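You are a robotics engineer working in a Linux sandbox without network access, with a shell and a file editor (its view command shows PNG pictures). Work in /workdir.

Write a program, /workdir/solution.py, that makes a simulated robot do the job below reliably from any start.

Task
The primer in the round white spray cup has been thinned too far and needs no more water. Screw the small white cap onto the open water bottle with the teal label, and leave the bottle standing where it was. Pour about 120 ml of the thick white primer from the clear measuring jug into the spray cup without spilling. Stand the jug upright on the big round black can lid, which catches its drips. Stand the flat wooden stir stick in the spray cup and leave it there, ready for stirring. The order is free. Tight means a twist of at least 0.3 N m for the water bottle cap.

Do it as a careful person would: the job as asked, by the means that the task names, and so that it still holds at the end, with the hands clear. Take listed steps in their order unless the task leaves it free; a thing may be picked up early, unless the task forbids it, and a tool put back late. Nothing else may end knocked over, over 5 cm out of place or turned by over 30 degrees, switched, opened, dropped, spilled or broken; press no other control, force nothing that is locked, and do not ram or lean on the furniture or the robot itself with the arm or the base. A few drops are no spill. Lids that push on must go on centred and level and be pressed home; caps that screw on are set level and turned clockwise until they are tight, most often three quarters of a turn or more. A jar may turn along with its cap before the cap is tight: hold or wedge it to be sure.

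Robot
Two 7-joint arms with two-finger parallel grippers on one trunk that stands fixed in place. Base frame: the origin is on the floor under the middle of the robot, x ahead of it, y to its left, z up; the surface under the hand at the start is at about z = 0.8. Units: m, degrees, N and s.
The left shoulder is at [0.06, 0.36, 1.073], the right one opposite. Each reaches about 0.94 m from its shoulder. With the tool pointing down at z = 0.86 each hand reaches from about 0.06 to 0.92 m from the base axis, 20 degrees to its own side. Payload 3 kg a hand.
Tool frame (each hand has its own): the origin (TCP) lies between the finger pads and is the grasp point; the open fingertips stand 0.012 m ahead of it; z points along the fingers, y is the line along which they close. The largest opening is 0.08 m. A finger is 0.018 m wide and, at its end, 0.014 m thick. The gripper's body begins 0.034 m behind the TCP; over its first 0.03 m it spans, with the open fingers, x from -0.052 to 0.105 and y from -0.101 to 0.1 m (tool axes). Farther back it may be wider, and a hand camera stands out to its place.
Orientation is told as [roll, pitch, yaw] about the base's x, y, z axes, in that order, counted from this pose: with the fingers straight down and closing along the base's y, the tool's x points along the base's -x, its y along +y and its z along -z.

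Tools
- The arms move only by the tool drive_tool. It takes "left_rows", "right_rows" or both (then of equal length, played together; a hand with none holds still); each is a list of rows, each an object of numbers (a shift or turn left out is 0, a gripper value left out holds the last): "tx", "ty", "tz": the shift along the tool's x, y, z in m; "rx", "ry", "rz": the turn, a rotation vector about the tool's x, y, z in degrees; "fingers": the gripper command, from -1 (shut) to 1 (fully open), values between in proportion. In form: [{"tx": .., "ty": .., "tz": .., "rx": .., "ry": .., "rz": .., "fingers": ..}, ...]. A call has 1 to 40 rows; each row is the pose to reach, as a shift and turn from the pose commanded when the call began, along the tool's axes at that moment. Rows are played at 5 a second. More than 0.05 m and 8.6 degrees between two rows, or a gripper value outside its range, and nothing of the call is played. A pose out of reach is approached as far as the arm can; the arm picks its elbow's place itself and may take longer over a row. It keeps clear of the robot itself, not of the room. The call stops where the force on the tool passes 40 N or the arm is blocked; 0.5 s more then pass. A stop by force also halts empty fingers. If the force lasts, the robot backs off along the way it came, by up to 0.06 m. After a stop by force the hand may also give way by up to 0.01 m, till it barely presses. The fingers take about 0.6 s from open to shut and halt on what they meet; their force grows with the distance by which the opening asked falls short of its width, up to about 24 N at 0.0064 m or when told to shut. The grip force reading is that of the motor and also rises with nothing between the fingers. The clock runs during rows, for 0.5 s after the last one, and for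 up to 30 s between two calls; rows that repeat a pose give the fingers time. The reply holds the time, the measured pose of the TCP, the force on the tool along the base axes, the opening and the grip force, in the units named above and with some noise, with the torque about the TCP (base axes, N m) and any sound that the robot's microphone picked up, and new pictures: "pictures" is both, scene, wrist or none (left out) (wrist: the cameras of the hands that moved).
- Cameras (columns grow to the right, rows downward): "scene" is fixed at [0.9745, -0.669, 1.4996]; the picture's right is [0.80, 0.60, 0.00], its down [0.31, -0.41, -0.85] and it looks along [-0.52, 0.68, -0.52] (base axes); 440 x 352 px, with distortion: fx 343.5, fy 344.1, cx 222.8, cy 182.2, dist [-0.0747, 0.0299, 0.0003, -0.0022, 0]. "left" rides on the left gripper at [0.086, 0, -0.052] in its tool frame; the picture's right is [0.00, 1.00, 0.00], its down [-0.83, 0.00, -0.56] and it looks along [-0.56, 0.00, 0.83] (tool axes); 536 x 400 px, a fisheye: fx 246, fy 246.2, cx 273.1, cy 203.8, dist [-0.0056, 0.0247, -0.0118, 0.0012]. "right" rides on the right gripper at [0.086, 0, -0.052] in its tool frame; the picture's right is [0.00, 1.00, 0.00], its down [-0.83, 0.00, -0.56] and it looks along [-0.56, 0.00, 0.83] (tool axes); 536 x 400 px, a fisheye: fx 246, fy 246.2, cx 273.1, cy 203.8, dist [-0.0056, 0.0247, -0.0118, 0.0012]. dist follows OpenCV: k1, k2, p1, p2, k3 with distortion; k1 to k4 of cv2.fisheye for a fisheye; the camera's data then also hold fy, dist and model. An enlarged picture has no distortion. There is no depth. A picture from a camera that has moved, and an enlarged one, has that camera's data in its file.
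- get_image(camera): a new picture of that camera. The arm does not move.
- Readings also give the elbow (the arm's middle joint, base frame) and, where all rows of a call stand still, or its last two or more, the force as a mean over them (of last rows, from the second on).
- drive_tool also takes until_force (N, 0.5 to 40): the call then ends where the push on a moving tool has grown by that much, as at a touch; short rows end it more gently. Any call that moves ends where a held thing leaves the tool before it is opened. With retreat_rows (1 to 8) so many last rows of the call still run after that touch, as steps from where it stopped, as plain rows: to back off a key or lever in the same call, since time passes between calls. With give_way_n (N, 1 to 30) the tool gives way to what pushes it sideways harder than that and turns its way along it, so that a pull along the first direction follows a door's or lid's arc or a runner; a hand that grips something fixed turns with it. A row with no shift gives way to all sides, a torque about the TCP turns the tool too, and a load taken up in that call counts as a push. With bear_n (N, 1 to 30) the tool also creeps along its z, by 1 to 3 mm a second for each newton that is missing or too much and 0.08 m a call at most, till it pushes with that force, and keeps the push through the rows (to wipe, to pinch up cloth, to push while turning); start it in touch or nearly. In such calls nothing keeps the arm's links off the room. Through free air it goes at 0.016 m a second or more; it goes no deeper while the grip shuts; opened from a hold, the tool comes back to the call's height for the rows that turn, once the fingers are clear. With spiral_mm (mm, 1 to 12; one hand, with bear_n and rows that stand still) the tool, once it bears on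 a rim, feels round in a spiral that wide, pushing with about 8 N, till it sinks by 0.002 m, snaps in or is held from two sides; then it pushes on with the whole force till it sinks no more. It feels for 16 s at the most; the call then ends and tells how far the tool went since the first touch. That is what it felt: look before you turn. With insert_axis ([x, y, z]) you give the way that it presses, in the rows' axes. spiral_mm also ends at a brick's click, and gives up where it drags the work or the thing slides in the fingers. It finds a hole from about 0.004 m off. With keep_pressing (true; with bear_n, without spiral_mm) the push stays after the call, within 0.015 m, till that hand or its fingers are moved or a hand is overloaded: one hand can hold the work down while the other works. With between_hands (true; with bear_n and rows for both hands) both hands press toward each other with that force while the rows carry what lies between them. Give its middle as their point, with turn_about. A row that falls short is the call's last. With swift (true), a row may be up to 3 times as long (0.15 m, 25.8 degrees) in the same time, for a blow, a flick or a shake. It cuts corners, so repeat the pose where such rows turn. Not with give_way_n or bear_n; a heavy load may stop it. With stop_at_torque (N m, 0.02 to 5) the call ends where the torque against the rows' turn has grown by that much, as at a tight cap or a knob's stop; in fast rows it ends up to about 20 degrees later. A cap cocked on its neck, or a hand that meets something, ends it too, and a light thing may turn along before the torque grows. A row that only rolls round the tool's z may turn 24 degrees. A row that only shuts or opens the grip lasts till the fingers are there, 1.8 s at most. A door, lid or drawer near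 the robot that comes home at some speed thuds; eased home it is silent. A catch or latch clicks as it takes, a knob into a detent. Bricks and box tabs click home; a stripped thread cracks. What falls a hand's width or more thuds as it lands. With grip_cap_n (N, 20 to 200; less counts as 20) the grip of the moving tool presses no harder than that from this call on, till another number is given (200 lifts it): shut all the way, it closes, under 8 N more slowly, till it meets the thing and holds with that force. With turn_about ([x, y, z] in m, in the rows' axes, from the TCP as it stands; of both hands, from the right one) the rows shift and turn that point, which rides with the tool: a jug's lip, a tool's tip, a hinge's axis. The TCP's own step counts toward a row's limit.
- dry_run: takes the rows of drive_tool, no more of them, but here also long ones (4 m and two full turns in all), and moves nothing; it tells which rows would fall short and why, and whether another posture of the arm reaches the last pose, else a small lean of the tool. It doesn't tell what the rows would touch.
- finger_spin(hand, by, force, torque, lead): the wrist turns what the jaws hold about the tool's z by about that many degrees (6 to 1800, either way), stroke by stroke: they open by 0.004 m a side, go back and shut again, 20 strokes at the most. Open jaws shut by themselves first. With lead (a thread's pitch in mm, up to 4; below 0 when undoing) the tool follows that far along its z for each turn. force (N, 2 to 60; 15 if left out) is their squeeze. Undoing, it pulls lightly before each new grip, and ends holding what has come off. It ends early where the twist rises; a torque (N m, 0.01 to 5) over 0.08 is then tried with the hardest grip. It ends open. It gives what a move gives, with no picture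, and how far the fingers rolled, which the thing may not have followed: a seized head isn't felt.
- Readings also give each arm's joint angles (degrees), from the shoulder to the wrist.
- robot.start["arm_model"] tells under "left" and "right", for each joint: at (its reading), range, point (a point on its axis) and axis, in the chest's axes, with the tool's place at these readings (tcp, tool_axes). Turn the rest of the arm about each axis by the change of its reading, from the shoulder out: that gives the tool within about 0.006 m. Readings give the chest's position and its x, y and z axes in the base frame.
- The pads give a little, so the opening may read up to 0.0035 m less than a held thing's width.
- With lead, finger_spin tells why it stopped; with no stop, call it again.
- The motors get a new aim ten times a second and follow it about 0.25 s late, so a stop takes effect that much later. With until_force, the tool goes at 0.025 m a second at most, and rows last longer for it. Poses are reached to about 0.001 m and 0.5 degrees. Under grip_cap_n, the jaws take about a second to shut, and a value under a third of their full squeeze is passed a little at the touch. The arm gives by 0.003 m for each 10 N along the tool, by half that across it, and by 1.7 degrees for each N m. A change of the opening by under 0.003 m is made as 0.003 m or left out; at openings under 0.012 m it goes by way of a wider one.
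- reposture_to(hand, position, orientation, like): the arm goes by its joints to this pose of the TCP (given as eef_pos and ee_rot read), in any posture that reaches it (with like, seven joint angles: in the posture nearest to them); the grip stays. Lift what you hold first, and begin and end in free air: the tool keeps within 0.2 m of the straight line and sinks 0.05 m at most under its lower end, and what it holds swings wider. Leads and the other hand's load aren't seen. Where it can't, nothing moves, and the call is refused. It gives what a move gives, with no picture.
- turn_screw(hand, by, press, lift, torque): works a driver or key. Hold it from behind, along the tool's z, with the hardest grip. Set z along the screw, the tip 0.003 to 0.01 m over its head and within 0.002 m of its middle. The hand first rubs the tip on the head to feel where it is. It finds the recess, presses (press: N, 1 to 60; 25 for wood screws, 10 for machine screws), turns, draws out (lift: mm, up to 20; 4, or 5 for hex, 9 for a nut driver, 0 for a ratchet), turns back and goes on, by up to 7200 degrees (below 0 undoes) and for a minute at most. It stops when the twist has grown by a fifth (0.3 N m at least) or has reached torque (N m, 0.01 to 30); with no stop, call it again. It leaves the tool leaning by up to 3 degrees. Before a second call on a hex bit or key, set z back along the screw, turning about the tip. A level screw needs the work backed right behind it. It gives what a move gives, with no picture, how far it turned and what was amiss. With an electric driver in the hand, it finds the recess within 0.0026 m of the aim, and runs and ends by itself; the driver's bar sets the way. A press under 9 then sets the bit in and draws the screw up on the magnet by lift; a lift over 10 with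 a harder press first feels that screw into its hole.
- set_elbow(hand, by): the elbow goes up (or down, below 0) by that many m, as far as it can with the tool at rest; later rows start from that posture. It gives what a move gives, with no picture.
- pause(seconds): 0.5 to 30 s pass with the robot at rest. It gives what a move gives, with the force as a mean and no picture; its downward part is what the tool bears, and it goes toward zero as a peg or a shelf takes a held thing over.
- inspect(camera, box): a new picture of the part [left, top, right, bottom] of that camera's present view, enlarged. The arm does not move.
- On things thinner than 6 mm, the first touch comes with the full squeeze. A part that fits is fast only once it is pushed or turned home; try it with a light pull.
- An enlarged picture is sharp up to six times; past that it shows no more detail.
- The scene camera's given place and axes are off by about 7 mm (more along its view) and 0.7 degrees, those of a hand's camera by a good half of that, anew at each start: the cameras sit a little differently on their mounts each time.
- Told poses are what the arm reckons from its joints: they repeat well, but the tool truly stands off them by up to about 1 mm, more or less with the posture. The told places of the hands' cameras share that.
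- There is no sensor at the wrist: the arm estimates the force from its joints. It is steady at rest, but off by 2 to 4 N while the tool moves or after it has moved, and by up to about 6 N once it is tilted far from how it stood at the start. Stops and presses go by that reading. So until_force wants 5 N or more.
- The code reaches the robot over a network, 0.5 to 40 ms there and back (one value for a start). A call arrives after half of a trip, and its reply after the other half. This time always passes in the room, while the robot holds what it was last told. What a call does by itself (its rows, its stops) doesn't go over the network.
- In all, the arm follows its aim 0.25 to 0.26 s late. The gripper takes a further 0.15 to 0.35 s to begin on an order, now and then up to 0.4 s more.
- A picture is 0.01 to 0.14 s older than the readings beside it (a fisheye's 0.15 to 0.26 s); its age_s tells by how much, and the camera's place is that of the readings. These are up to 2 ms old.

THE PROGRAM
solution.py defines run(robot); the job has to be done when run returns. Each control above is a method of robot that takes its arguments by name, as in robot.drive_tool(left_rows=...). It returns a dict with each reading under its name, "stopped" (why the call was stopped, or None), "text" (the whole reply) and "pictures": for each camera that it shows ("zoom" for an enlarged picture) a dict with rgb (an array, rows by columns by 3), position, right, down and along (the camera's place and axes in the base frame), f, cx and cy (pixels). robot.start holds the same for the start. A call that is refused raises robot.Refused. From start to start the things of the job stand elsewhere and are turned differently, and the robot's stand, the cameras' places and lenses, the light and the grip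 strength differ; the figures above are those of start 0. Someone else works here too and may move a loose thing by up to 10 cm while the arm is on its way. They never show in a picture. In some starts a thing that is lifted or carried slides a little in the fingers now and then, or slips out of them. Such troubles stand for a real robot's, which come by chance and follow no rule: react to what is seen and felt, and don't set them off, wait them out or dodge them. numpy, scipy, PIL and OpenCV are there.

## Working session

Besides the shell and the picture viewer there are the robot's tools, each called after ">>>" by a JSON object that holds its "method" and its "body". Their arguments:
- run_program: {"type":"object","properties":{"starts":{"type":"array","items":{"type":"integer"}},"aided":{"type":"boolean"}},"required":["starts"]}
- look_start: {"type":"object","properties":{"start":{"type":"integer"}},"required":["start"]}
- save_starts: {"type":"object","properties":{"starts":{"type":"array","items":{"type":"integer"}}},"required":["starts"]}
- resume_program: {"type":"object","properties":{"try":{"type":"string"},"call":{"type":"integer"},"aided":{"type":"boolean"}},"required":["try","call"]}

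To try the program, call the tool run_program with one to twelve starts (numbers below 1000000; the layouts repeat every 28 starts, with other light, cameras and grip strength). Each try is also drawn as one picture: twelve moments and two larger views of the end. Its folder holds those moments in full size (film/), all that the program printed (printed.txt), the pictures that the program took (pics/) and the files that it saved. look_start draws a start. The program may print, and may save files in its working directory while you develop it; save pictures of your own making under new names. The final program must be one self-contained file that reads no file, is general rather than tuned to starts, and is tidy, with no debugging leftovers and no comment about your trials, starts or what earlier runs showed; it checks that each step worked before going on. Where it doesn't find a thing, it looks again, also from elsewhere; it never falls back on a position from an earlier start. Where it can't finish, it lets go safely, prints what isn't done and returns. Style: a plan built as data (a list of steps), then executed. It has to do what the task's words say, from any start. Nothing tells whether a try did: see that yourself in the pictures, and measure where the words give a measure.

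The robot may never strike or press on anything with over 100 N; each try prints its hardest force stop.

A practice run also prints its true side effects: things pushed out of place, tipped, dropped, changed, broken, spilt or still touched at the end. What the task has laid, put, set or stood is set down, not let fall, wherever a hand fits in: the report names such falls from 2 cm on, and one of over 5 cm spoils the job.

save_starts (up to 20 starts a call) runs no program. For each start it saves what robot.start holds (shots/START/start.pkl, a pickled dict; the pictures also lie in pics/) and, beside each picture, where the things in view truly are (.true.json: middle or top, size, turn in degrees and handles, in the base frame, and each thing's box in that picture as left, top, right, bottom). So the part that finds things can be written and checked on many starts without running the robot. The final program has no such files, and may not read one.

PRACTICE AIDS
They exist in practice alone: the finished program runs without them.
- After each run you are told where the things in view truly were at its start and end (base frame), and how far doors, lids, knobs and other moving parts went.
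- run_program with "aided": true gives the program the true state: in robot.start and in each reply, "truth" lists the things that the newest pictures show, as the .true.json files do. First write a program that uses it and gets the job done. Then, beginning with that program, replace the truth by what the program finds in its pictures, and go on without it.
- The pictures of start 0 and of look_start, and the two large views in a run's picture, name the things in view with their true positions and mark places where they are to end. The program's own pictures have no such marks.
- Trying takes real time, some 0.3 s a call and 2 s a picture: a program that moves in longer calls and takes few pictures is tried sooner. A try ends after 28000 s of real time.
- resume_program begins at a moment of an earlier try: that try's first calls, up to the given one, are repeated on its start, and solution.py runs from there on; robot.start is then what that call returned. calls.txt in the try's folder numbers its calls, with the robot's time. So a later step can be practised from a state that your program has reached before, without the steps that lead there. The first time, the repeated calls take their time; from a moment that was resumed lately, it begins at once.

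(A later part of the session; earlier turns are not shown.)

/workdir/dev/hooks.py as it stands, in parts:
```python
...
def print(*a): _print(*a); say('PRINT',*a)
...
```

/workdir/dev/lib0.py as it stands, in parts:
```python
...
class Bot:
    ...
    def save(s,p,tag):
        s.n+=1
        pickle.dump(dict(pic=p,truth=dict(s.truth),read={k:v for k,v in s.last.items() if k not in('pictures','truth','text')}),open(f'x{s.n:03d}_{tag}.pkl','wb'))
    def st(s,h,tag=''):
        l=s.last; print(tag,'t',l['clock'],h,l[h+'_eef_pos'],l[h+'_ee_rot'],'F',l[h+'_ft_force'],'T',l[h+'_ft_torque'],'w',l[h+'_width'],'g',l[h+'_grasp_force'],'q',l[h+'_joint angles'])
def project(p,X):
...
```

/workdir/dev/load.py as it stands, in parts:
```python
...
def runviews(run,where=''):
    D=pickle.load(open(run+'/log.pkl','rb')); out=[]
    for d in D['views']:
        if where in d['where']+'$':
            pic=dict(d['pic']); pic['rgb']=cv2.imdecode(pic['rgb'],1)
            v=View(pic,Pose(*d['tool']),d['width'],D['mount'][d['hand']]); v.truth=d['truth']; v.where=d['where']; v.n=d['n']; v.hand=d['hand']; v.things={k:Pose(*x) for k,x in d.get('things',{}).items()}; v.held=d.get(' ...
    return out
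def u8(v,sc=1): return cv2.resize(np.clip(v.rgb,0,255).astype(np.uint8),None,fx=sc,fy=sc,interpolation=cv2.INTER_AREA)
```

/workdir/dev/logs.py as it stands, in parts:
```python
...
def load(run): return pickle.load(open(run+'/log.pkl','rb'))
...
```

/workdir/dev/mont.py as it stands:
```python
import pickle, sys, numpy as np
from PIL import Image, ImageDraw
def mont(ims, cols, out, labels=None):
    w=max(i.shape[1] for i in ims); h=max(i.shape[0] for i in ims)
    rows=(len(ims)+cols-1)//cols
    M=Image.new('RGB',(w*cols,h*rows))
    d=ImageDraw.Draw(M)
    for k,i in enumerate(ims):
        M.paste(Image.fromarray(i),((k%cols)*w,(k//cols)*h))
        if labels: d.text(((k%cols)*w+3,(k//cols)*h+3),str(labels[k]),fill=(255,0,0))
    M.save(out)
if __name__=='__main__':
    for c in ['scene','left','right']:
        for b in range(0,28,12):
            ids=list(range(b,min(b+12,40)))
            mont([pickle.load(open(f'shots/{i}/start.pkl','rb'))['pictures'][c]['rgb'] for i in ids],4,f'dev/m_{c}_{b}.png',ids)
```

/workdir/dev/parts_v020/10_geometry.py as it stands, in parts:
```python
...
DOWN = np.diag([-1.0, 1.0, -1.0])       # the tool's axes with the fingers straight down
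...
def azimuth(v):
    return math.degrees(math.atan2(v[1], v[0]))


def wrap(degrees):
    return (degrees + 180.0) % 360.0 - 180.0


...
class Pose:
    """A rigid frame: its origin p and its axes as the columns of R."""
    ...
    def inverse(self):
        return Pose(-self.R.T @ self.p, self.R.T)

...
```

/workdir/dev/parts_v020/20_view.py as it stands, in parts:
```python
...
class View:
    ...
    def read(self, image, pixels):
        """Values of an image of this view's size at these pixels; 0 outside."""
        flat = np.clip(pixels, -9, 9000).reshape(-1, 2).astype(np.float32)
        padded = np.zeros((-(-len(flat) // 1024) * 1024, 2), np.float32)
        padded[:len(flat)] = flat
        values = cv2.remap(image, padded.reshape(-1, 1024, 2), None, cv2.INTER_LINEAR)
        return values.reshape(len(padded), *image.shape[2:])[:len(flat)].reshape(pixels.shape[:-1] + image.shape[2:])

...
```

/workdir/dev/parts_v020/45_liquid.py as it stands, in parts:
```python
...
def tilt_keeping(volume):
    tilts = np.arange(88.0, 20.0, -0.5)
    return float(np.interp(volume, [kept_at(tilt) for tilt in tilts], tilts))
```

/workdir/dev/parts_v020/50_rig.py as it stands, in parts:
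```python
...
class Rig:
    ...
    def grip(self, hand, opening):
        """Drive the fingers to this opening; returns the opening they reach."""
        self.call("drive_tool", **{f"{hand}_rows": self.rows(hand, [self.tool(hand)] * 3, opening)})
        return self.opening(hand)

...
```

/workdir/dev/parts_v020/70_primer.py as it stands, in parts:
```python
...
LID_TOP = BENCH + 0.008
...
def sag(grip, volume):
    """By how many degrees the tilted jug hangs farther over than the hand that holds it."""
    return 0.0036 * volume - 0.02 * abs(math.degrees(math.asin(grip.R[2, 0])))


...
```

View /tmp/a.png

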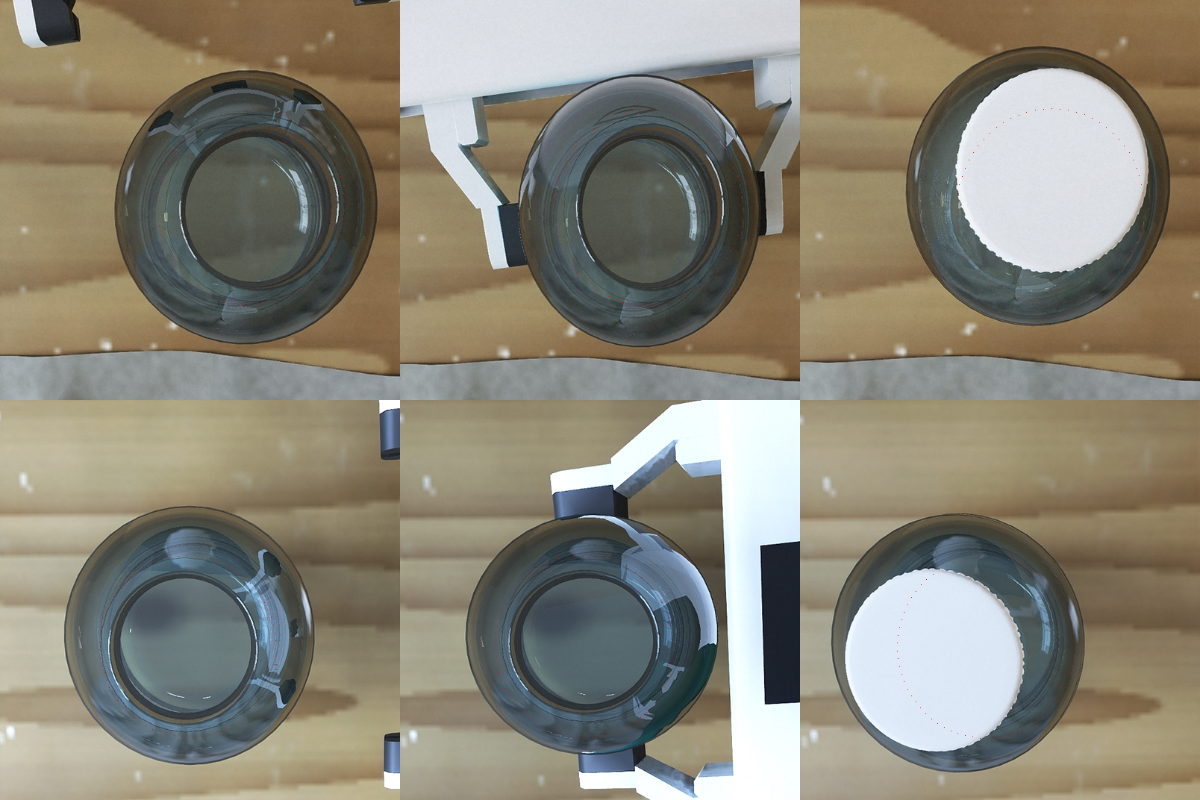

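```bash
cd /workdir; grep -n "" runs/020_start120/log.txt | sed -n '/examine_bottle/,/examine_stick/p' | cut -d: -f2- | grep -v -E "release|s survey|park|evidence|= examine_bottle|grasp_cap/take " | cut -c1-175 | sed 's/ F \[[^]]*\]//; s/ q \[[^]]*\]//' | head -150
```

```text
52 139s examine_bottle/examine_neck/hover r [0.4666 0.0217 1.0505] w 0.08  
  ~ fit_round examine_neck fitted cap 0.35
  ~ fit_neck examine_neck 0.98
  = examine_neck bottle [0.403 0.023] 
55 142s take_cap/grasp_cap/examine_cap/hover r [ 0.4847 -0.1529  1.0432] w 0.08  
  ~ fit_round examine_cap cap 0.92
  = examine_cap cap [ 0.42 -0.15] 
  ~ plan cap right lean 0
59 150s take_cap/grasp_cap r [ 0.4212 -0.1483  0.8433] w 0.046  
  ~ refit confirm cap 0.85 0.3
67 169s hold_bottle l [0.4391 0.0766 0.9036] w 0.0798  
69 174s hold_bottle/examine_neck/hover r [ 0.4604 -0.0111  1.0499] w 0.0292  
  ~ fit_round examine_neck fitted cap 0.35
  ~ fit_neck examine_neck 1.00
  = examine_neck bottle [0.403 0.022] 
71 178s hold_bottle l [0.4062 0.0263 0.9053] w 0.0798  
72 179s hold_bottle l [0.406  0.0263 0.9056] w 0.056 STOP stopped in row 3 (left hand): the held thing left the tool
74 180s hold_bottle/examine_neck/hover r [ 0.46   -0.0111  1.0485] w 0.0292 STOP stopped in row 2 (left hand): the held th
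  ~ fit_round examine_neck fitted cap -0.01
  ~ fit_neck examine_neck 0.97
  = examine_neck bottle [0.403 0.022] 
  ~ fit_held_cap held_cap [-0.2  0.9 12.7] 0.94 proud 41.6
77 181s seat_cap r [ 0.4601 -0.0112  1.0719] w 0.0292 STOP stopped in row 2 (left hand): the held thing left the tool; the c
PRINT screw the cap onto the water bottle: the right hand ended 0.079 m and 124 degrees off its goal: stopped in row 2 (left hand): the held thing left the tool; the commanded
78 186s clear_hands r [ 0.339  -0.5404  1.2401] w 0.0292  
85 203s clear_hands/survey l [0.3784 0.2996 1.1692] w 0.0786  
86 206s clear_hands/survey l [0.5204 0.32   1.2005] w 0.0786  
87 209s clear_hands/survey l [0.4198 0.3497 1.1799] w 0.0786  
88 212s clear_hands/survey l [0.4705 0.3511 1.18  ] w 0.0786  
89 218s clear_hands/survey l [0.3398 0.5389 1.2409] w 0.0786  
  = survey cup [ 0.623 -0.135] jug [0.433 0.383] lid [1.03  0.068] bottle [0.403 0.022] stick [0.294 0.099] can [1.115 0.02 ] 
92 228s clear_hands/put_down r [ 0.4019 -0.242   1.086 ] w 0.0 STOP stopped in row 21 (right hand): the held thing left the 
  = survey cup [ 0.623 -0.135] jug [0.433 0.383] lid [0.43  0.383] bottle [0.403 0.022] stick [0.294 0.1  ] cap [ 0.413 -0.297] can [1.026 0.072] 
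106 271s examine_bottle/examine_neck/hover r [0.4662 0.0224 1.0466] w 0.08  
  ~ fit_round examine_neck fitted cap 0.34
  ~ fit_neck examine_neck 0.99
  = examine_neck bottle [0.403 0.023] 
109 274s take_cap/grasp_cap/examine_cap/hover r [ 0.4804 -0.2974  1.0451] w 0.08  
  ~ fit_round examine_cap cap 0.91
  = examine_cap cap [ 0.414 -0.294] 
  ~ plan cap right lean 0
113 280s take_cap/grasp_cap r [ 0.4133 -0.2941  0.8422] w 0.046  
  ~ refit confirm cap 0.84 0.6
121 298s hold_bottle l [0.4388 0.0773 0.9036] w 0.0786  
123 302s hold_bottle/examine_neck/hover r [ 0.4608 -0.0094  1.0502] w 0.0296  
  ~ fit_round examine_neck fitted cap 0.33
  ~ fit_neck examine_neck 0.98
  = examine_neck bottle [0.404 0.023] 
125 306s hold_bottle l [0.4065 0.0271 0.905 ] w 0.0786  
126 308s hold_bottle l [0.4066 0.027  0.9053] w 0.0572  
128 310s hold_bottle/examine_neck/hover r [ 0.4606 -0.0104  1.0495] w 0.0296  
  ~ fit_round examine_neck fitted cap 0.01
  ~ fit_neck examine_neck 1.00
  = examine_neck bottle [0.404 0.023] 
  ~ fit_held_cap held_cap [ 0.3  0.6 12.6] 0.94 proud 42.7
131 319s seat_cap r [0.4041 0.0232 1.0884] w 0.0296  
132 320s seat_cap r [0.4036 0.0226 1.0273] w 0.0296  
133 324s seat_cap/lower r [0.4045 0.0233 1.0119] w 0.0296 STOP stopped in row 14 (right hand): the force on the tool chang
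134 341s seat_cap r [0.4041 0.0232 1.0119] w 0.0296  
  ~ fit_held_cap held_cap [ 0.  -0.2 12.6] 0.98 proud 5.1
136 342s seat_cap r [0.4033 0.0225 1.0287] w 0.0296  
  ~ fit_held_cap held_cap [-0.2  0.  12.6] 0.85 proud 21.9
138 345s seat_cap r [0.4037 0.0225 1.0267] w 0.0296  
139 348s seat_cap/lower r [0.4038 0.0227 1.0118] w 0.0296 STOP stopped in row 13 (right hand): the force on the tool changed 
140 365s seat_cap r [0.4042 0.022  1.0117] w 0.0296  
  ~ fit_held_cap held_cap [-0.1  0.2 12.6] 0.96 proud 4.9
142 367s seat_cap r [0.4034 0.0206 1.0288] w 0.0296  
  ~ fit_held_cap held_cap [ 0.2 -0.1 12.5] 0.88 proud 22.1
144 370s seat_cap r [0.4035 0.0231 1.0267] w 0.0296  
145 373s seat_cap/lower r [0.4037 0.023  1.0118] w 0.0296 STOP stopped in row 14 (right hand): the force on the tool changed
146 390s seat_cap r [0.4034 0.0234 1.0118] w 0.0296  
  ~ fit_held_cap held_cap [-0.1  0.2 12.5] 0.96 proud 5.1
148 392s seat_cap r [0.4017 0.0228 1.0279] w 0.0296  
PRINT screw the cap onto the water bottle: the cap does not sink onto the neck
149 398s clear_hands r [ 0.341  -0.5396  1.2402] w 0.0294  
156 414s clear_hands/survey l [0.4605 0.2001 1.1391] w 0.08  
157 417s clear_hands/survey l [0.6002 0.2196 1.1695] w 0.08  
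158 420s clear_hands/survey l [0.4999 0.2494 1.1497] w 0.08  
159 423s clear_hands/survey l [0.5499 0.2509 1.1503] w 0.08  
160 430s clear_hands/survey l [0.3391 0.5396 1.2384] w 0.08  
  = survey cup [ 0.623 -0.135] jug [0.433 0.383] lid [1.028 0.071] bottle [0.404 0.023] stick [0.294 0.099] can [1.164 0.006] 
163 441s clear_hands/put_down r [ 0.4149 -0.2932  0.9505] w 0.0 STOP stopped in row 27 (right hand): the held thing left the
  = survey cup [ 0.623 -0.135] jug [0.433 0.383] lid [0.428 0.383] bottle [0.404 0.023] stick [0.294 0.099] cap [ 0.424 -0.295] can [1.027 0.069] 
176 479s examine_bottle/examine_neck/hover r [0.4699 0.0228 1.0485] w 0.0796  
  ~ fit_round examine_neck fitted cap 0.31
  ~ fit_neck examine_neck 0.97
  = examine_neck bottle [0.404 0.023] 
179 482s take_cap/grasp_cap/examine_cap/hover r [ 0.4902 -0.2957  1.0439] w 0.0796  
  ~ fit_round examine_cap cap 0.90
  = examine_cap cap [ 0.423 -0.294] 
  ~ plan cap right lean 0
184 490s take_cap/grasp_cap r [ 0.4231 -0.2937  0.8428] w 0.0456  
  ~ refit confirm cap 0.81 0.4
192 509s hold_bottle l [ 0.3436 -0.0048  0.8895] w 0.08  
194 513s hold_bottle/examine_neck/hover r [0.4709 0.0227 1.0484] w 0.0292  
  ~ fit_round examine_neck fitted cap 0.45
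  ~ fit_neck examine_neck 1.00
  = examine_neck bottle [0.404 0.023] 
196 517s hold_bottle l [0.3996 0.0213 0.8899] w 0.08  
197 518s hold_bottle l [0.3994 0.0211 0.8904] w 0.0534 STOP stopped in row 3 (left hand): the held thing left the tool; the
199 520s hold_bottle/examine_neck/hover r [0.47   0.0233 1.0485] w 0.0292  
  ~ fit_round examine_neck fitted cap 0.07
  ~ fit_neck examine_neck 0.52
  = examine_neck bottle [0.403 0.025] 
  ~ fit_held_cap held_cap [-0.5  0.5 15.1] 0.77 proud 39.2
202 528s seat_cap r [0.4032 0.0252 1.0277] w 0.0292  
203 531s seat_cap/lower r [0.4032 0.0246 1.0148] w 0.0292 STOP stopped in row 10 (right hand): the force on the tool change
204 548s seat_cap r [0.4036 0.0241 1.0145] w 0.0292  
  ~ fit_held_cap held_cap [-0.8  0.2 15.2] 0.89 proud 5.1
206 549s seat_cap r [0.403  0.0223 1.0308] w 0.0292  
  ~ fit_held_cap held_cap [-0.8 -0.  15.5] 0.91 proud 21.1
208 552s seat_cap r [0.4031 0.0257 1.0268] w 0.0292  
209 555s seat_cap/lower r [0.4034 0.0256 1.0146] w 0.0292 STOP stopped in row 12 (right hand): the force on the tool change
210 572s seat_cap r [0.4032 0.0259 1.0146] w 0.0292  
  ~ fit_held_cap held_cap [-0.9  0.1 15.4] 0.91 proud 5.0
212 574s seat_cap r [0.4021 0.0256 1.0309] w 0.0292  
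  ~ fit_held_cap held_cap [-1.1 -0.3 15.5] 0.91 proud 21.2
214 577s seat_cap r [0.4028 0.0252 1.027 ] w 0.0292  
215 580s seat_cap/lower r [0.403  0.0252 1.0147] w 0.0292 STOP stopped in row 12 (right hand): the force on the tool change
216 597s seat_cap r [0.4025 0.0257 1.0147] w 0.0292  
  ~ fit_held_cap held_cap [-0.9  0.2 15.5] 0.91 proud 5.0
218 598s seat_cap r [0.4014 0.0255 1.0303] w 0.0292  
PRINT screw the cap onto the water bottle: the cap does not sink onto the neck
219 604s clear_hands r [ 0.3401 -0.5402  1.2401] w 0.0292  
226 622s clear_hands/survey l [0.5184 0.1692 1.1878] w 0.0784  
227 624s clear_hands/survey l [0.6603 0.1893 1.2206] w 0.0784  
228 627s clear_hands/survey l [0.5601 0.2201 1.1999] w 0.0784  
229 631s clear_hands/survey l [0.6097 0.2204 1.1997] w 0.0784  
230 637s clear_hands/survey l [0.3397 0.5397 1.242 ] w 0.0784  
  = survey cup [ 0.623 -0.135] jug [0.433 0.383] lid [0.428 0.383] bottle [0.403 0.025] stick [0.294 0.099] can [1.027 0.069] 
233 650s clear_hands/put_down r [ 0.4214 -0.2947  0.8322] w 0.0292  
234 653s clear_hands/put_down/lower r [ 0.4226 -0.2951  0.8155] w 0.0292 STOP stopped in row 13 (right hand): the force on 
  = survey cup [ 0.623 -0.135] jug [0.433 0.383] lid [0.428 0.383] bottle [0.403 0.025] stick [0.294 0.1  ] can [1.027 0.069] 
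247 694s examine_bottle/examine_neck/hover r [0.4694 0.025  1.0478] w 0.08  
  ~ fit_round examine_neck fitted cap 0.47
  ~ fit_neck examine_neck 0.96
  = examine_neck bottle [0.404 0.024] 
250 701s take_cap/grasp_cap/examine_cap/need/survey l [0.3803 0.2991 1.1695] w 0.0784  
251 703s take_cap/grasp_cap/examine_cap/need/survey l [0.52   0.3214 1.2001] w 0.0784  
252 706s take_cap/grasp_cap/examine_cap/need/survey l [0.4203 0.3498 1.1793] w 0.0784  
253 711s take_cap/grasp_cap/examine_cap/need/survey l [0.4702 0.3498 1.1805] w 0.0784  
254 717s take_cap/grasp_cap/examine_cap/need/survey l [0.3402 0.5409 1.2397] w 0.0784  
  = survey cup [ 0.623 -0.135] jug [0.433 0.383] lid [1.027 0.072] bottle [0.404 0.024] stick [0.295 0.099] cap [ 0.425 -0.296] can [0.936 0.179] 
257 729s take_cap/grasp_cap/examine_cap/hover r [ 0.4895 -0.2949  1.0435] w 0.08  
  ~ fit_round examine_cap cap 0.90
  = examine_cap cap [ 0.423 -0.295] 
  ~ plan cap right lean 0
261 735s take_cap/grasp_cap r [ 0.4207 -0.295   0.8412] w 0.046  
  ~ refit confirm cap 0.80 0.8
269 754s hold_bottle l [0.4397 0.0787 0.9021] w 0.0784  
```

```bash
cd /workdir; python - <<'E'
import pickle
L=pickle.load(open('/workdir/runs/020_start120/log.pkl','rb'))['log']
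for n in [71,72,73,74,75,76,77,78,79,80,125,126,127,128,196,197,198,199,200,201,202]:
    c=L[n-1]; r=c['read']
    print(n,c['name'],c['where'][-25:],r.get('clock'),r.get('left_width'),r.get('left_grasp_force'),r.get('left_ft_force'),(r.get('stopped') or '')[:150])
E
grep -n "" runs/020_start120/log.txt | sed -n '/^[0-9]*:269 /,/examine_stick/p' | cut -d: -f2- | grep -v -E "release|s survey|/survey|park|evidence|= examine_bottle|grasp_cap/take " | cut -c1-175 | sed 's/ F \[[^]]*\]//; s/ q \[[^]]*\]//' | head -50
cat > dev/t_b.py <<'E'
exec(open('/workdir/dev/load.py').read())
V=runviews('runs/020_start120','examine_cap$')
print([v.n for v in V])
W=runviews('runs/020_start120','examine_neck$')
ims=[cv2.resize(u8(v),(330,330)) for v in V[:4]+W[-4:]]
Image.fromarray(np.vstack([np.hstack(ims[:4]),np.hstack(ims[4:8])])).save('/tmp/a.png')
E
python dev/t_b.py
```

```text
71 drive_tool hold_bottle 177.6 0.0798 0.0 [0.6, -1.7, -1.3] 
72 drive_tool hold_bottle 178.9 0.056 5.4 [0.8, -1.7, -1.0] stopped in row 3 (left hand): the held thing left the tool; the commanded pose is now the measured one
73 dry_run examine_neck/hover/choose None None None None 
74 drive_tool bottle/examine_neck/hover 179.8 0.0566 9.5 [0.1, -1.0, 0.2] stopped in row 2 (left hand): the held thing left the tool; the commanded pose is now the measured one
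75 inspect hold_bottle/examine_neck None None None None 
76 inspect seat_cap/held_cap None None None None 
77 drive_tool seat_cap 180.7 0.0542 26.3 [1.2, -0.9, -0.2] stopped in row 2 (left hand): the held thing left the tool; the commanded pose is now the measured one
78 drive_tool clear_hands 186.4 0.054 25.1 [0.7, -1.1, 0.4] 
79 drive_tool clear_hands/release 187.6 0.0584 5.1 [0.5, -1.5, 0.0] 
80 drive_tool clear_hands/release 189.5 0.0558 14.1 [0.0, -1.4, 1.1] 
125 drive_tool hold_bottle 306.2 0.0786 0.1 [1.7, -2.6, 0.0] 
126 drive_tool hold_bottle 308.4 0.0572 8.0 [1.7, -3.0, 0.2] 
127 dry_run examine_neck/hover/choose None None None None 
128 drive_tool bottle/examine_neck/hover 309.8 0.0572 8.4 [1.6, -2.9, 0.2] 
196 drive_tool hold_bottle 516.7 0.08 0.1 [-1.9, -3.6, 3.4] 
197 drive_tool hold_bottle 518.3 0.0534 24.0 [-0.5, -3.6, 3.6] stopped in row 3 (left hand): the held thing left the tool; the commanded pose is now the measured one
198 dry_run examine_neck/hover/choose None None None None 
199 drive_tool bottle/examine_neck/hover 519.5 0.0534 23.7 [-0.2, -3.6, 2.9] 
200 inspect hold_bottle/examine_neck None None None None 
201 inspect seat_cap/held_cap None None None None 
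202 drive_tool seat_cap 528.0 0.0534 23.7 [-1.9, -3.7, 2.9] 
269 754s hold_bottle l [0.4397 0.0787 0.9021] w 0.0784  
271 758s hold_bottle/examine_neck/hover r [ 0.4595 -0.0084  1.0484] w 0.0292  
  ~ fit_round examine_neck fitted cap 0.35
  ~ fit_neck examine_neck 1.00
  = examine_neck bottle [0.403 0.024] 
273 761s hold_bottle l [0.4065 0.0282 0.9051] w 0.0784  
274 763s hold_bottle l [0.4064 0.0277 0.9055] w 0.0556 STOP stopped in row 3 (left hand): the held thing left the too
276 764s hold_bottle/examine_neck/hover r [ 0.4609 -0.0087  1.0488] w 0.0292  
  ~ fit_round examine_neck fitted cap 0.06
  ~ fit_neck examine_neck 0.53
  = examine_neck bottle [0.402 0.025] 
  ~ fit_held_cap held_cap [ 0.1  0.5 15.1] 0.87 proud 39.5
279 773s seat_cap r [0.4018 0.0243 1.0895] w 0.0288  
280 774s seat_cap r [0.4032 0.0249 1.027 ] w 0.0288  
281 776s seat_cap/lower r [0.4033 0.0248 1.0206] w 0.0288 STOP stopped in row 7 (right hand): the force on the tool changed 
282 793s seat_cap r [0.403  0.025  1.0202] w 0.0288  
  ~ fit_held_cap held_cap [ 2.6  0.  16.8] 0.36 proud 9.2
284 795s seat_cap r [0.4025 0.0252 1.0367] w 0.0288  
  ~ fit_held_cap held_cap [-1.4  0.  21.2] 0.87 proud 21.3
286 798s seat_cap r [0.4015 0.0245 1.0275] w 0.0288  
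287 800s seat_cap/lower r [0.4023 0.0245 1.0201] w 0.0288 STOP stopped in row 8 (right hand): the force on the tool changed
288 817s seat_cap r [0.4021 0.0244 1.02  ] w 0.0288  
  ~ fit_held_cap held_cap [ 2.8  0.2 16.8] 0.38 proud 9.0
290 818s seat_cap r [0.4005 0.0242 1.0364] w 0.0288  
  ~ fit_held_cap held_cap [-1.1 -0.  21.1] 0.83 proud 21.1
292 820s seat_cap r [0.4031 0.0246 1.0579] w 0.0 STOP stopped in row 8 (right hand): the held thing left the tool; the comm
PRINT screw the cap onto the water bottle: the right hand ended 0.031 m and 0 degrees off its goal: stopped in row 8 (right hand): the held thing left the tool; the commanded 
  = survey cup [ 0.623 -0.135] jug [0.433 0.383] lid [0.43  0.383] bottle [0.402 0.025] stick [0.294 0.099] cap [0.675 0.28 ] can [1.026 0.072] 
313 882s examine_bottle/examine_neck/hover r [0.4658 0.0251 1.0482] w 0.08  
  ~ fit_round examine_neck fitted cap 0.89
  = examine_neck bottle [0.402 0.026] 
317 896s hold_bottle l [0.3383 0.0304 0.8907] w 0.0796  
319 900s hold_bottle/examine_neck/hover r [0.4691 0.0251 1.0474] w 0.08  
  ~ fit_round examine_neck fitted cap 0.90
  = examine_neck bottle [0.401 0.026] 
321 904s hold_bottle l [0.3969 0.0263 0.8897] w 0.0796  
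322 905s hold_bottle l [0.3967 0.0258 0.8899] w 0.0556 STOP stopped in row 3 (left hand): the held thing left the to
324 907s hold_bottle/examine_neck/hover r [0.4665 0.025  1.0484] w 0.08  
  ~ fit_round examine_neck fitted cap 0.91
  = examine_neck bottle [0.401 0.027] 
326 909s tighten l [0.3967 0.0259 0.8901] w 0.0526  
327 917s tighten r [0.4007 0.0271 1.0379] w 0.042  
328 919s tighten r [0.4014 0.0272 1.0069] w 0.042  
329 961s tighten r [0.4018 0.0275 1.0074] w 0.0454  
    {'stopped': None, 'clock': 961.2, 'fingers rolled': 540.0, 'strokes': 5} 24.3
PRINT screw the cap onto the water bottle: the cap did not come tight: None
  = survey cup [ 0.623 -0.135] jug [0.433 0.383] lid [0.43  0.383] bottle [0.401 0.027] stick [0.294 0.099] cap [0.947 0.245] can [1.026 0.072] 
348 1017s examine_bottle/examine_neck/hover r [0.4637 0.0279 1.0481] w 0.08  
  ~ fit_round examine_neck fitted cap 0.92
  = examine_neck bottle [0.402 0.027] 
[56, 110, 180, 258]
```

View /tmp/a.png

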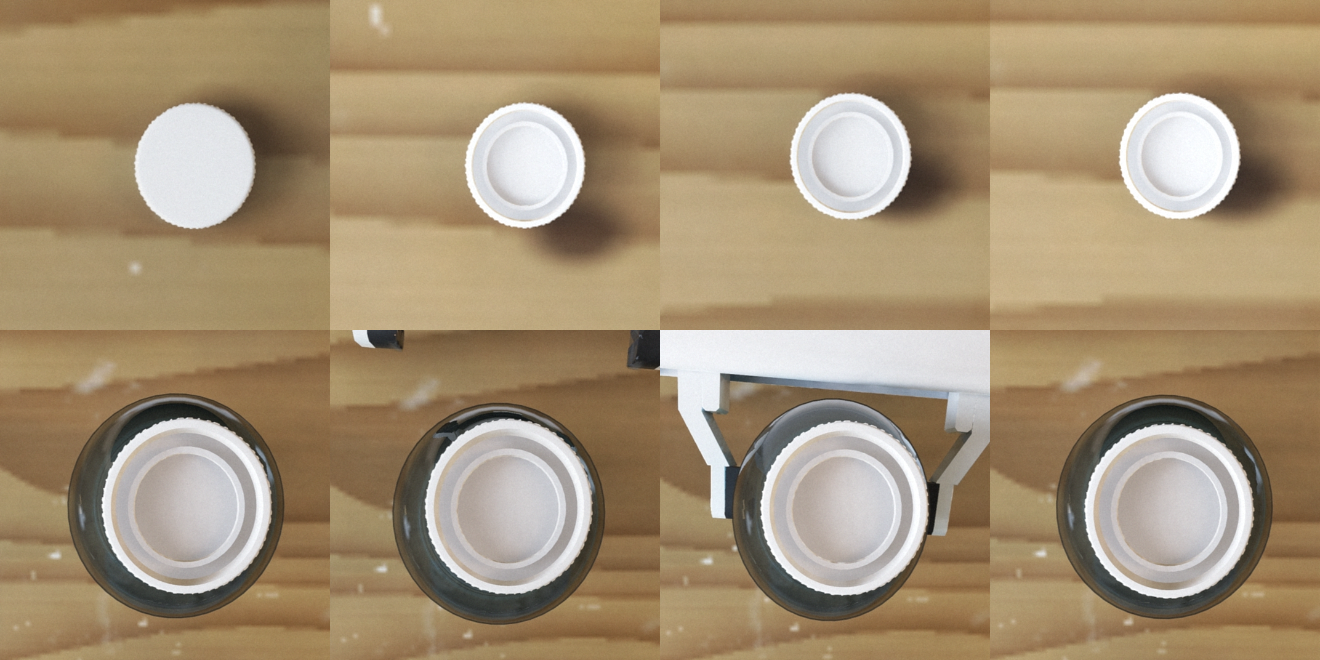

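```bash
cd /workdir; cat > dev/scan.py <<'E'
import pickle,sys,glob,re
for r in sorted(glob.glob(f'/workdir/runs/{sys.argv[1]}_start*')):
    for n,c in enumerate(pickle.load(open(r+'/log.pkl','rb'))['log'],1):
        t=c['read'].get('text','')
        if c['name']=='dry_run': continue
        for m in re.findall(r'[^\n]*(?:leant|heard|passed its limit|blocked|left the tool|fell short)[^\n]*',t):
            print(r[-8:],n,c['where'][-40:],'|',m[:130])
E
python dev/scan.py 020; grep -B6 -A6 "passed its" runs/020_start112/log.txt | cut -c1-220; cat dev/t_pour.py
```

```text
start112 100 seat_cap | stopped in row 3 (left hand): the force on the tool passed its limit at 40 N (the readings are from after the stop); the commanded
start114 171 take_stick/take | stopped in row 5 (right hand): the held thing left the tool; the commanded pose is now the measured one
start116 73 hold_bottle | stopped in row 3 (left hand): the held thing left the tool; the commanded pose is now the measured one
start117 132 plan/shift_stick/put_down | stopped in row 14 (left hand): the held thing left the tool; the commanded pose is now the measured one
start119 72 take_cap/shift_cap/put_down/release | stopped in row 3 (left hand): the arm was blocked (arm near the other arm); the commanded pose is now the measured one
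start119 73 take_cap/shift_cap/park | stopped in row 1 (left hand): the arm was blocked (arm near the other arm); the commanded pose is now the measured one
start119 89 hold_bottle | stopped in row 31 (left hand): the force on the tool passed its limit at 43 N (the readings are from after the stop); the commande
start120 72 hold_bottle | stopped in row 3 (left hand): the held thing left the tool; the commanded pose is now the measured one
start120 74 hold_bottle/examine_neck/hover | stopped in row 2 (left hand): the held thing left the tool; the commanded pose is now the measured one
start120 77 seat_cap | stopped in row 2 (left hand): the held thing left the tool; the commanded pose is now the measured one
start120 92 clear_hands/put_down | heard: thud
start120 92 clear_hands/put_down | stopped in row 21 (right hand): the held thing left the tool; the commanded pose is now the measured one
start120 163 clear_hands/put_down | heard: thud
start120 163 clear_hands/put_down | stopped in row 27 (right hand): the held thing left the tool; the commanded pose is now the measured one
start120 197 hold_bottle | stopped in row 3 (left hand): the held thing left the tool; the commanded pose is now the measured one
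start120 274 hold_bottle | stopped in row 3 (left hand): the held thing left the tool; the commanded pose is now the measured one
start120 292 seat_cap | stopped in row 8 (right hand): the held thing left the tool; the commanded pose is now the measured one
start120 322 hold_bottle | stopped in row 3 (left hand): the held thing left the tool; the commanded pose is now the measured one
  ~ fit_round examine_neck fitted cap 0.05
  ~ fit_neck examine_neck 1.00
  = examine_neck bottle [ 0.386 -0.26 ] 
  ~ fit_held_cap held_cap [-0.3  1.7 13.6] 0.77 proud 41.5
98 237s seat_cap r [ 0.3876 -0.2596  1.0262] w 0.0296 F [-0.2, -0.9, -0.5] q [  2 -36  16 158  10  56 -53]  
99 240s seat_cap/lower r [ 0.3879 -0.2604  1.0126] w 0.0296 F [0.0, -0.9, 0.3] q [  2 -34  15 160  10  54 -53] STOP stopped in row 12 (right hand): the force on the tool changed by as much as was asked; the commanded pos
100 245s seat_cap r [ 0.3849 -0.2592  1.0085] w 0.0296 F [-0.1, -1.9, -3.0] q [  2 -34  15 160  11  53 -53] STOP stopped in row 3 (left hand): the force on the tool passed its limit at 40 N (the readings are from after t
  ~ fit_held_cap held_cap [-0.4  1.2 13.8] 0.75 proud 0.5
102 246s seat_cap r [ 0.385  -0.2593  1.0094] w 0.0426 F [-0.5, -1.8, -1.6] q [  2 -34  15 160  10  54 -53]  
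103 248s tighten l [ 0.3864 -0.2551  0.905 ] w 0.0551 F [1.3, 0.4, -1.6] q [  44   36    8  107  102   58 -144]  
104 249s tighten r [ 0.3861 -0.2595  1.0068] w 0.0426 F [-1.3, -1.2, -2.3] q [  2 -34  15 160  10  53 -53]  
105 277s tighten r [ 0.3857 -0.2599  1.005 ] w 0.0464 F [-0.4, -1.3, -1.5] q [  0 -34  18 160  12  53  -2] STOP the twist at the wrist rose to the torque asked for 
    {'stopped': 'the twist at the wrist rose to the torque asked for', 'clock': 276.8, 'stops so far': '1, the hardest at 40 N', 'fingers rolled': 277.0, 'strokes': 4} 23.2
exec(open('/workdir/dev/load.py').read())
def tool_of(r,h): return Pose(r[h+'_eef_pos'],Rotation.from_euler('xyz',r[h+'_ee_rot'],degrees=True).as_matrix()@DOWN)
if __name__=='__main__':
 for run in sorted(sum([glob.glob('runs/'+a+'*') for a in sys.argv[1:]],[])):
    D=pickle.load(open(run+'/log.pkl','rb')); L=D['log']
    V=runviews(run,'examine_jug$'); lv=[]
    for v in V:
        t=v.truth['measuring jug']; foot=at(np.array(t['centre'])-0.0145*heading(t['yaw']),0.808 if t['centre'][2]>0.877 else 0.8)
        f,h,q=fit_primer(v,Pose(foot)); lv.append((v.hand[0],millilitres(h),q))
    k=0
    for i,c in enumerate(L):
        if c['name']=='pause' and c['args']['seconds']>=10:
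            d=[x for x in D['views'] if x['n']>i and x['held']][0]; hand=list(d['held'])[0]; _,gp,gR=d['held'][hand]
            d0=[x for x in D['views'] if x['n']<i and 'jug' in x['things']][-1]; grip=Pose(*d0['things']['jug']).inverse()@Pose(gp,gR)
            jug=tool_of(c['read'],hand)@grip.inverse(); tilt=np.degrees(np.arccos(jug.R[2,2])); t=c['truth']['measuring jug']
            side=np.degrees(np.arcsin(jug.R[2,1]))
            cen=jug.inverse()@np.array(t['centre'])
            print(run[5:],hand[0],'around %.0f lean %.0f'%(wrap(azimuth(grip.p)-180),np.degrees(np.arcsin(grip.R[2,0]))),'tilt meas %.2f true %s'%(tilt,t['tilt']),'c',np.round(1000*(cen-[-0.0145,0,0.0725]),1),
               '%s %.0f(%.2f) -> %s %.0f(%.2f)'%(*lv[k],*lv[k+1]),'excess %.0f'%(kept_at(tilt)-lv[k+1][1]),'F',c['read'][hand+'_grasp_force'],c['read'][hand+'_width']); k+=1
```

```bash
cd /workdir; cat > dev/t_pour2.py <<'E'
exec(open('/workdir/dev/load.py').read())
import re
def tool_of(r,h): return Pose(r[h+'_eef_pos'],Rotation.from_euler('xyz',r[h+'_ee_rot'],degrees=True).as_matrix()@DOWN)
if __name__=='__main__':
 for run in sorted(sum([glob.glob('runs/'+a+'*') for a in sys.argv[1:]],[])):
    D=pickle.load(open(run+'/log.pkl','rb')); L=D['log']
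    lv=[float(x) for x in re.findall(r'full \d+ left (\d+)',open(run+'/log.txt').read())]
    k=0
    for i,c in enumerate(L):
        if c['name']=='pause' and c['args']['seconds']>=10:
            d=[x for x in D['views'] if x['n']>i and x['held']][0]; hand=list(d['held'])[0]; _,gp,gR=d['held'][hand]
            d0=[x for x in D['views'] if x['n']<i and 'jug' in x['things']][-1]; grip=Pose(*d0['things']['jug']).inverse()@Pose(gp,gR)
            jug=tool_of(c['read'],hand)@grip.inverse(); tilt=np.degrees(np.arccos(jug.R[2,2]))
            side=np.degrees(np.arcsin(jug.R[2,1]))
            low=[c2 for c2 in L[i:] if c2['where'].endswith('stand_jug/lower')][0]
            jl=tool_of(low['read'],hand)@grip.inverse()
            print(run[5:].replace('start',''),hand[0],'around %3.0f lean %3.0f flip %d'%(wrap(azimuth(grip.p)-180),np.degrees(np.arcsin(grip.R[2,0])),grip.R[0,1]>0),'tilt %.2f'%tilt,
               '%.0f -> %.0f = %3.0f'%(lv[k],lv[k+1],lv[k]-lv[k+1]),'overtilt %5.2f'%(tilt_keeping(lv[k+1])-tilt),'sag %.2f'%sag(grip,lv[k+1]),'F %.1f'%c['read'][hand+'_grasp_force'],c['read'][hand+'_width'],'down %.1f'%(1000*(jl.p[2]-LID_TOP)),'T',c['read'][hand+'_ft_torque']); k+=1
E
python dev/t_pour2.py 016 017 020
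```

```text
016_56 l around -37 lean  22 flip 0 tilt 68.63 339 -> 217 = 122 overtilt -0.12 sag 0.35 F 40.2 0.0035 down 2.3 T [0.32, 0.07, -0.27]
016_58 r around -26 lean -22 flip 1 tilt 68.40 344 -> 232 = 112 overtilt -0.70 sag 0.40 F 26.1 0.0047 down 11.4 T [-0.28, 0.05, 0.39]
016_60 r around  27 lean  -0 flip 1 tilt 70.09 308 -> 186 = 122 overtilt  0.16 sag 0.67 F 34.1 0.0044 down 1.3 T [0.0, 0.22, -0.17]
016_61 l around -27 lean  -0 flip 0 tilt 64.16 407 -> 305 = 102 overtilt -0.17 sag 1.09 F 28.1 0.0032 down 5.9 T [-0.16, 0.3, -0.33]
016_61 l around  26 lean   0 flip 0 tilt 64.92 305 -> 267 =  38 overtilt  0.96 sag 0.96 F 27.7 0.0043 down 2.9 T [-0.08, 0.08, -0.38]Traceback (most recent call last):
  File "/workdir/dev/t_pour2.py", line 18, in <module>
    '%.0f -> %.0f = %3.0f'%(lv[k],lv[k+1],lv[k]-lv[k+1]),'overtilt %5.2f'%(tilt_keeping(lv[k+1])-tilt),'sag %.2f'%sag(grip,lv[k+1]),'F %.1f'%c['read'][hand+'_grasp_force'],c['read'][hand+'_width'],'down %.1f'%(1000*(jl.p[2]-LID_TOP)),'T',c['read'][hand+'_ft_torque']); k+=1
                                  ~~^^^^^
IndexError: list index out of range
```

```bash
cd /workdir; sed -i 's/if c\[.name.\]==.pause. and c\[.args.\]\[.seconds.\]>=10:/if c["name"]=="pause" and c["args"]["seconds"]>=10 and k+1<len(lv):/' dev/t_pour2.py; python dev/t_pour2.py 016 017 020 2>&1 | cut -c1-175
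```

```text
016_56 l around -37 lean  22 flip 0 tilt 68.63 339 -> 217 = 122 overtilt -0.12 sag 0.35 F 40.2 0.0035 down 2.3 T [0.32, 0.07, -0.27]
016_58 r around -26 lean -22 flip 1 tilt 68.40 344 -> 232 = 112 overtilt -0.70 sag 0.40 F 26.1 0.0047 down 11.4 T [-0.28, 0.05, 0.39]
016_60 r around  27 lean  -0 flip 1 tilt 70.09 308 -> 186 = 122 overtilt  0.16 sag 0.67 F 34.1 0.0044 down 1.3 T [0.0, 0.22, -0.17]
016_61 l around -27 lean  -0 flip 0 tilt 64.16 407 -> 305 = 102 overtilt -0.17 sag 1.09 F 28.1 0.0032 down 5.9 T [-0.16, 0.3, -0.33]
016_61 l around  26 lean   0 flip 0 tilt 64.92 305 -> 267 =  38 overtilt  0.96 sag 0.96 F 27.7 0.0043 down 2.9 T [-0.08, 0.08, -0.38]
016_71 r around  26 lean -22 flip 0 tilt 69.12 323 -> 212 = 111 overtilt -0.33 sag 0.32 F 29.5 0.0048 down 6.2 T [0.01, 0.18, -0.25]
016_72 r around -26 lean -22 flip 1 tilt 66.04 376 -> 261 = 115 overtilt  0.15 sag 0.50 F 22.1 0.005 down 3.0 T [0.04, 0.09, 0.16]
016_73 l around  26 lean   0 flip 0 tilt 64.55 407 -> 279 = 128 overtilt  0.72 sag 1.00 F 32.7 0.0043 down 1.0 T [0.44, -0.21, 0.18]
016_75 l around  26 lean   0 flip 0 tilt 68.05 335 -> 218 = 117 overtilt  0.40 sag 0.78 F 39.1 0.0042 down 1.2 T [0.39, 0.0, 0.5]
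016_76 l around  25 lean  -0 flip 0 tilt 68.07 335 -> 246 =  89 overtilt -1.11 sag 0.88 F 23.9 0.0029 down 6.6 T [-0.09, -0.17, -0.39]
016_76 l around  26 lean  -0 flip 0 tilt 69.29 246 -> 190 =  56 overtilt  0.73 sag 0.68 F 24.0 0.0043 down 0.4 T [-0.08, -0.04, -0.38]
016_80 l around  26 lean -22 flip 0 tilt 69.75 313 -> 194 = 119 overtilt  0.04 sag 0.26 F 30.7 0.0048 down 1.8 T [0.18, 0.11, -0.23]
016_81 r around -26 lean -12 flip 1 tilt 64.91 394 -> 273 = 121 overtilt  0.67 sag 0.74 F 30.4 0.0045 down 3.2 T [-0.01, -0.14, 0.02]
017_102 r around  26 lean  -0 flip 1 tilt 68.03 336 -> 233 = 103 overtilt -0.38 sag 0.83 F 37.9 0.003 down 4.3 T [0.22, -0.27, 0.4]
017_102 r around -26 lean  -0 flip 1 tilt 67.85 233 -> 218 =  15 overtilt  0.61 sag 0.78 F 38.1 0.0046 down 1.3 T [0.23, -0.13, 0.51]
017_105 l around -36 lean -22 flip 1 tilt 69.39 316 -> 204 = 112 overtilt -0.16 sag 0.29 F 38.8 0.0032 down 1.6 T [0.17, 0.11, -0.01]
017_85 r around -26 lean  -0 flip 0 tilt 64.50 400 -> 274 = 126 overtilt  1.02 sag 0.98 F 21.0 0.004 down 1.8 T [-0.45, 0.13, -0.19]
017_87 l around  25 lean  -0 flip 0 tilt 69.51 312 -> 189 = 123 overtilt  0.56 sag 0.68 F 44.1 0.0037 down 6.2 T [0.31, -0.04, 0.01]
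017_90 l around  26 lean -12 flip 0 tilt 65.13 393 -> 272 = 121 overtilt  0.50 sag 0.74 F 40.1 0.0042 down 6.3 T [0.18, 0.04, -0.34]
017_92 l around  26 lean  -0 flip 0 tilt 66.42 363 -> 247 = 116 overtilt  0.49 sag 0.89 F 31.8 0.0045 down 1.7 T [0.03, 0.17, 0.32]
017_93 l around -26 lean   0 flip 1 tilt 66.94 352 -> 248 = 104 overtilt -0.08 sag 0.89 F 24.2 0.0032 down 4.9 T [0.12, 0.3, -0.24]
017_93 l around -26 lean  -0 flip 1 tilt 67.12 248 -> 229 =  19 overtilt  0.74 sag 0.82 F 24.2 0.0029 down 5.6 T [0.08, 0.38, -0.19]
017_94 l around -27 lean   0 flip 1 tilt 63.61 412 -> 290 = 122 overtilt  1.12 sag 1.04 F 35.5 0.0045 down 1.7 T [-0.03, 0.28, 0.12]
017_95 r around  26 lean  -0 flip 1 tilt 68.77 320 -> 208 = 112 overtilt  0.23 sag 0.75 F 45.4 0.0047 down 1.3 T [0.29, -0.01, -0.01]
017_96 l around -26 lean   0 flip 1 tilt 64.18 406 -> 275 = 131 overtilt  1.29 sag 0.99 F 44.0 0.0046 down 1.1 T [-0.06, 0.21, -0.02]
017_97 l around  26 lean -22 flip 0 tilt 65.20 381 -> 264 = 117 overtilt  0.84 sag 0.51 F 28.4 0.005 down 2.7 T [-0.03, 0.55, -0.2]
017_98 r around -36 lean -22 flip 1 tilt 65.95 383 -> 276 = 107 overtilt -0.52 sag 0.55 F 32.2 0.0035 down 2.4 T [0.43, 0.51, -0.29]
017_98 r around -36 lean -22 flip 1 tilt 65.68 276 -> 263 =  13 overtilt  0.41 sag 0.51 F 32.0 0.0031 down 25.6 T [0.49, 0.45, -0.28]
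020_112 l around -35 lean  22 flip 0 tilt 68.99 323 -> 207 = 116 overtilt  0.07 sag 0.30 F 25.0 0.0029 down 1.9 T [-0.01, 0.16, -0.26]
020_113 r around -26 lean  -0 flip 0 tilt 70.36 296 -> 175 = 121 overtilt  0.52 sag 0.62 F 28.9 0.0045 down 1.1 T [0.19, -0.08, -0.09]
020_114 r around -26 lean -22 flip 1 tilt 67.81 344 -> 259 =  85 overtilt -1.52 sag 0.49 F 37.8 0.003 down 10.1 T [0.16, 0.35, -0.07]
020_114 r around -26 lean -22 flip 1 tilt 67.68 259 -> 220 =  39 overtilt  0.67 sag 0.35 F 38.4 0.0044 down 5.9 T [0.07, 0.56, -0.3]
020_115 l around  26 lean  -0 flip 0 tilt 68.02 336 -> 221 = 115 overtilt  0.27 sag 0.79 F 33.9 0.0037 down 3.9 T [-0.17, -0.03, 0.26]
020_116 r around  26 lean  -0 flip 1 tilt 66.16 376 -> 239 = 137 overtilt  1.17 sag 0.85 F 41.0 0.0043 down 2.8 T [0.29, 0.24, -0.08]
020_117 l around -26 lean  -0 flip 0 tilt 69.77 312 -> 191 = 121 overtilt  0.19 sag 0.68 F 43.0 0.0043 down 1.4 T [-0.14, 0.14, -0.28]
020_118 l around -26 lean -12 flip 1 tilt 66.88 358 -> 256 = 102 overtilt -0.44 sag 0.68 F 24.9 0.0039 down 9.9 T [0.17, 0.02, 0.26]
020_118 l around -26 lean -12 flip 1 tilt 67.09 256 -> 228 =  28 overtilt  0.83 sag 0.58 F 25.0 0.0039 down 8.8 T [0.28, 0.16, 0.21]
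020_119 r around  26 lean -12 flip 0 tilt 68.63 332 -> 206 = 126 overtilt  0.48 sag 0.50 F 22.7 0.0047 down 2.5 T [-0.6, 0.08, 0.02]
020_120 l around -26 lean   0 flip 0 tilt 63.83 412 -> 297 = 115 overtilt  0.55 sag 1.07 F 32.9 0.0044 down 10.3 T [-0.03, -0.16, 0.15]
020_121 l around -26 lean  -0 flip 1 tilt 65.81 374 -> 248 = 126 overtilt  1.05 sag 0.89 F 24.3 0.0042 down 1.5 T [0.18, 0.4, -0.43]
020_122 l around -26 lean   0 flip 1 tilt 65.69 377 -> 291 =  86 overtilt -1.01 sag 1.05 F 22.7 0.0039 down 7.1 T [0.19, -0.01, -0.16]
020_122 l around  26 lean  -0 flip 0 tilt 65.83 291 -> 261 =  30 overtilt  0.36 sag 0.94 F 23.4 0.0042 down 3.9 T [0.4, -0.13, -0.22]
020_123 r around  26 lean  -0 flip 1 tilt 70.71 292 -> 182 = 110 overtilt -0.24 sag 0.65 F 25.8 0.0043 down 1.1 T [0.15, -0.05, -0.46]
```

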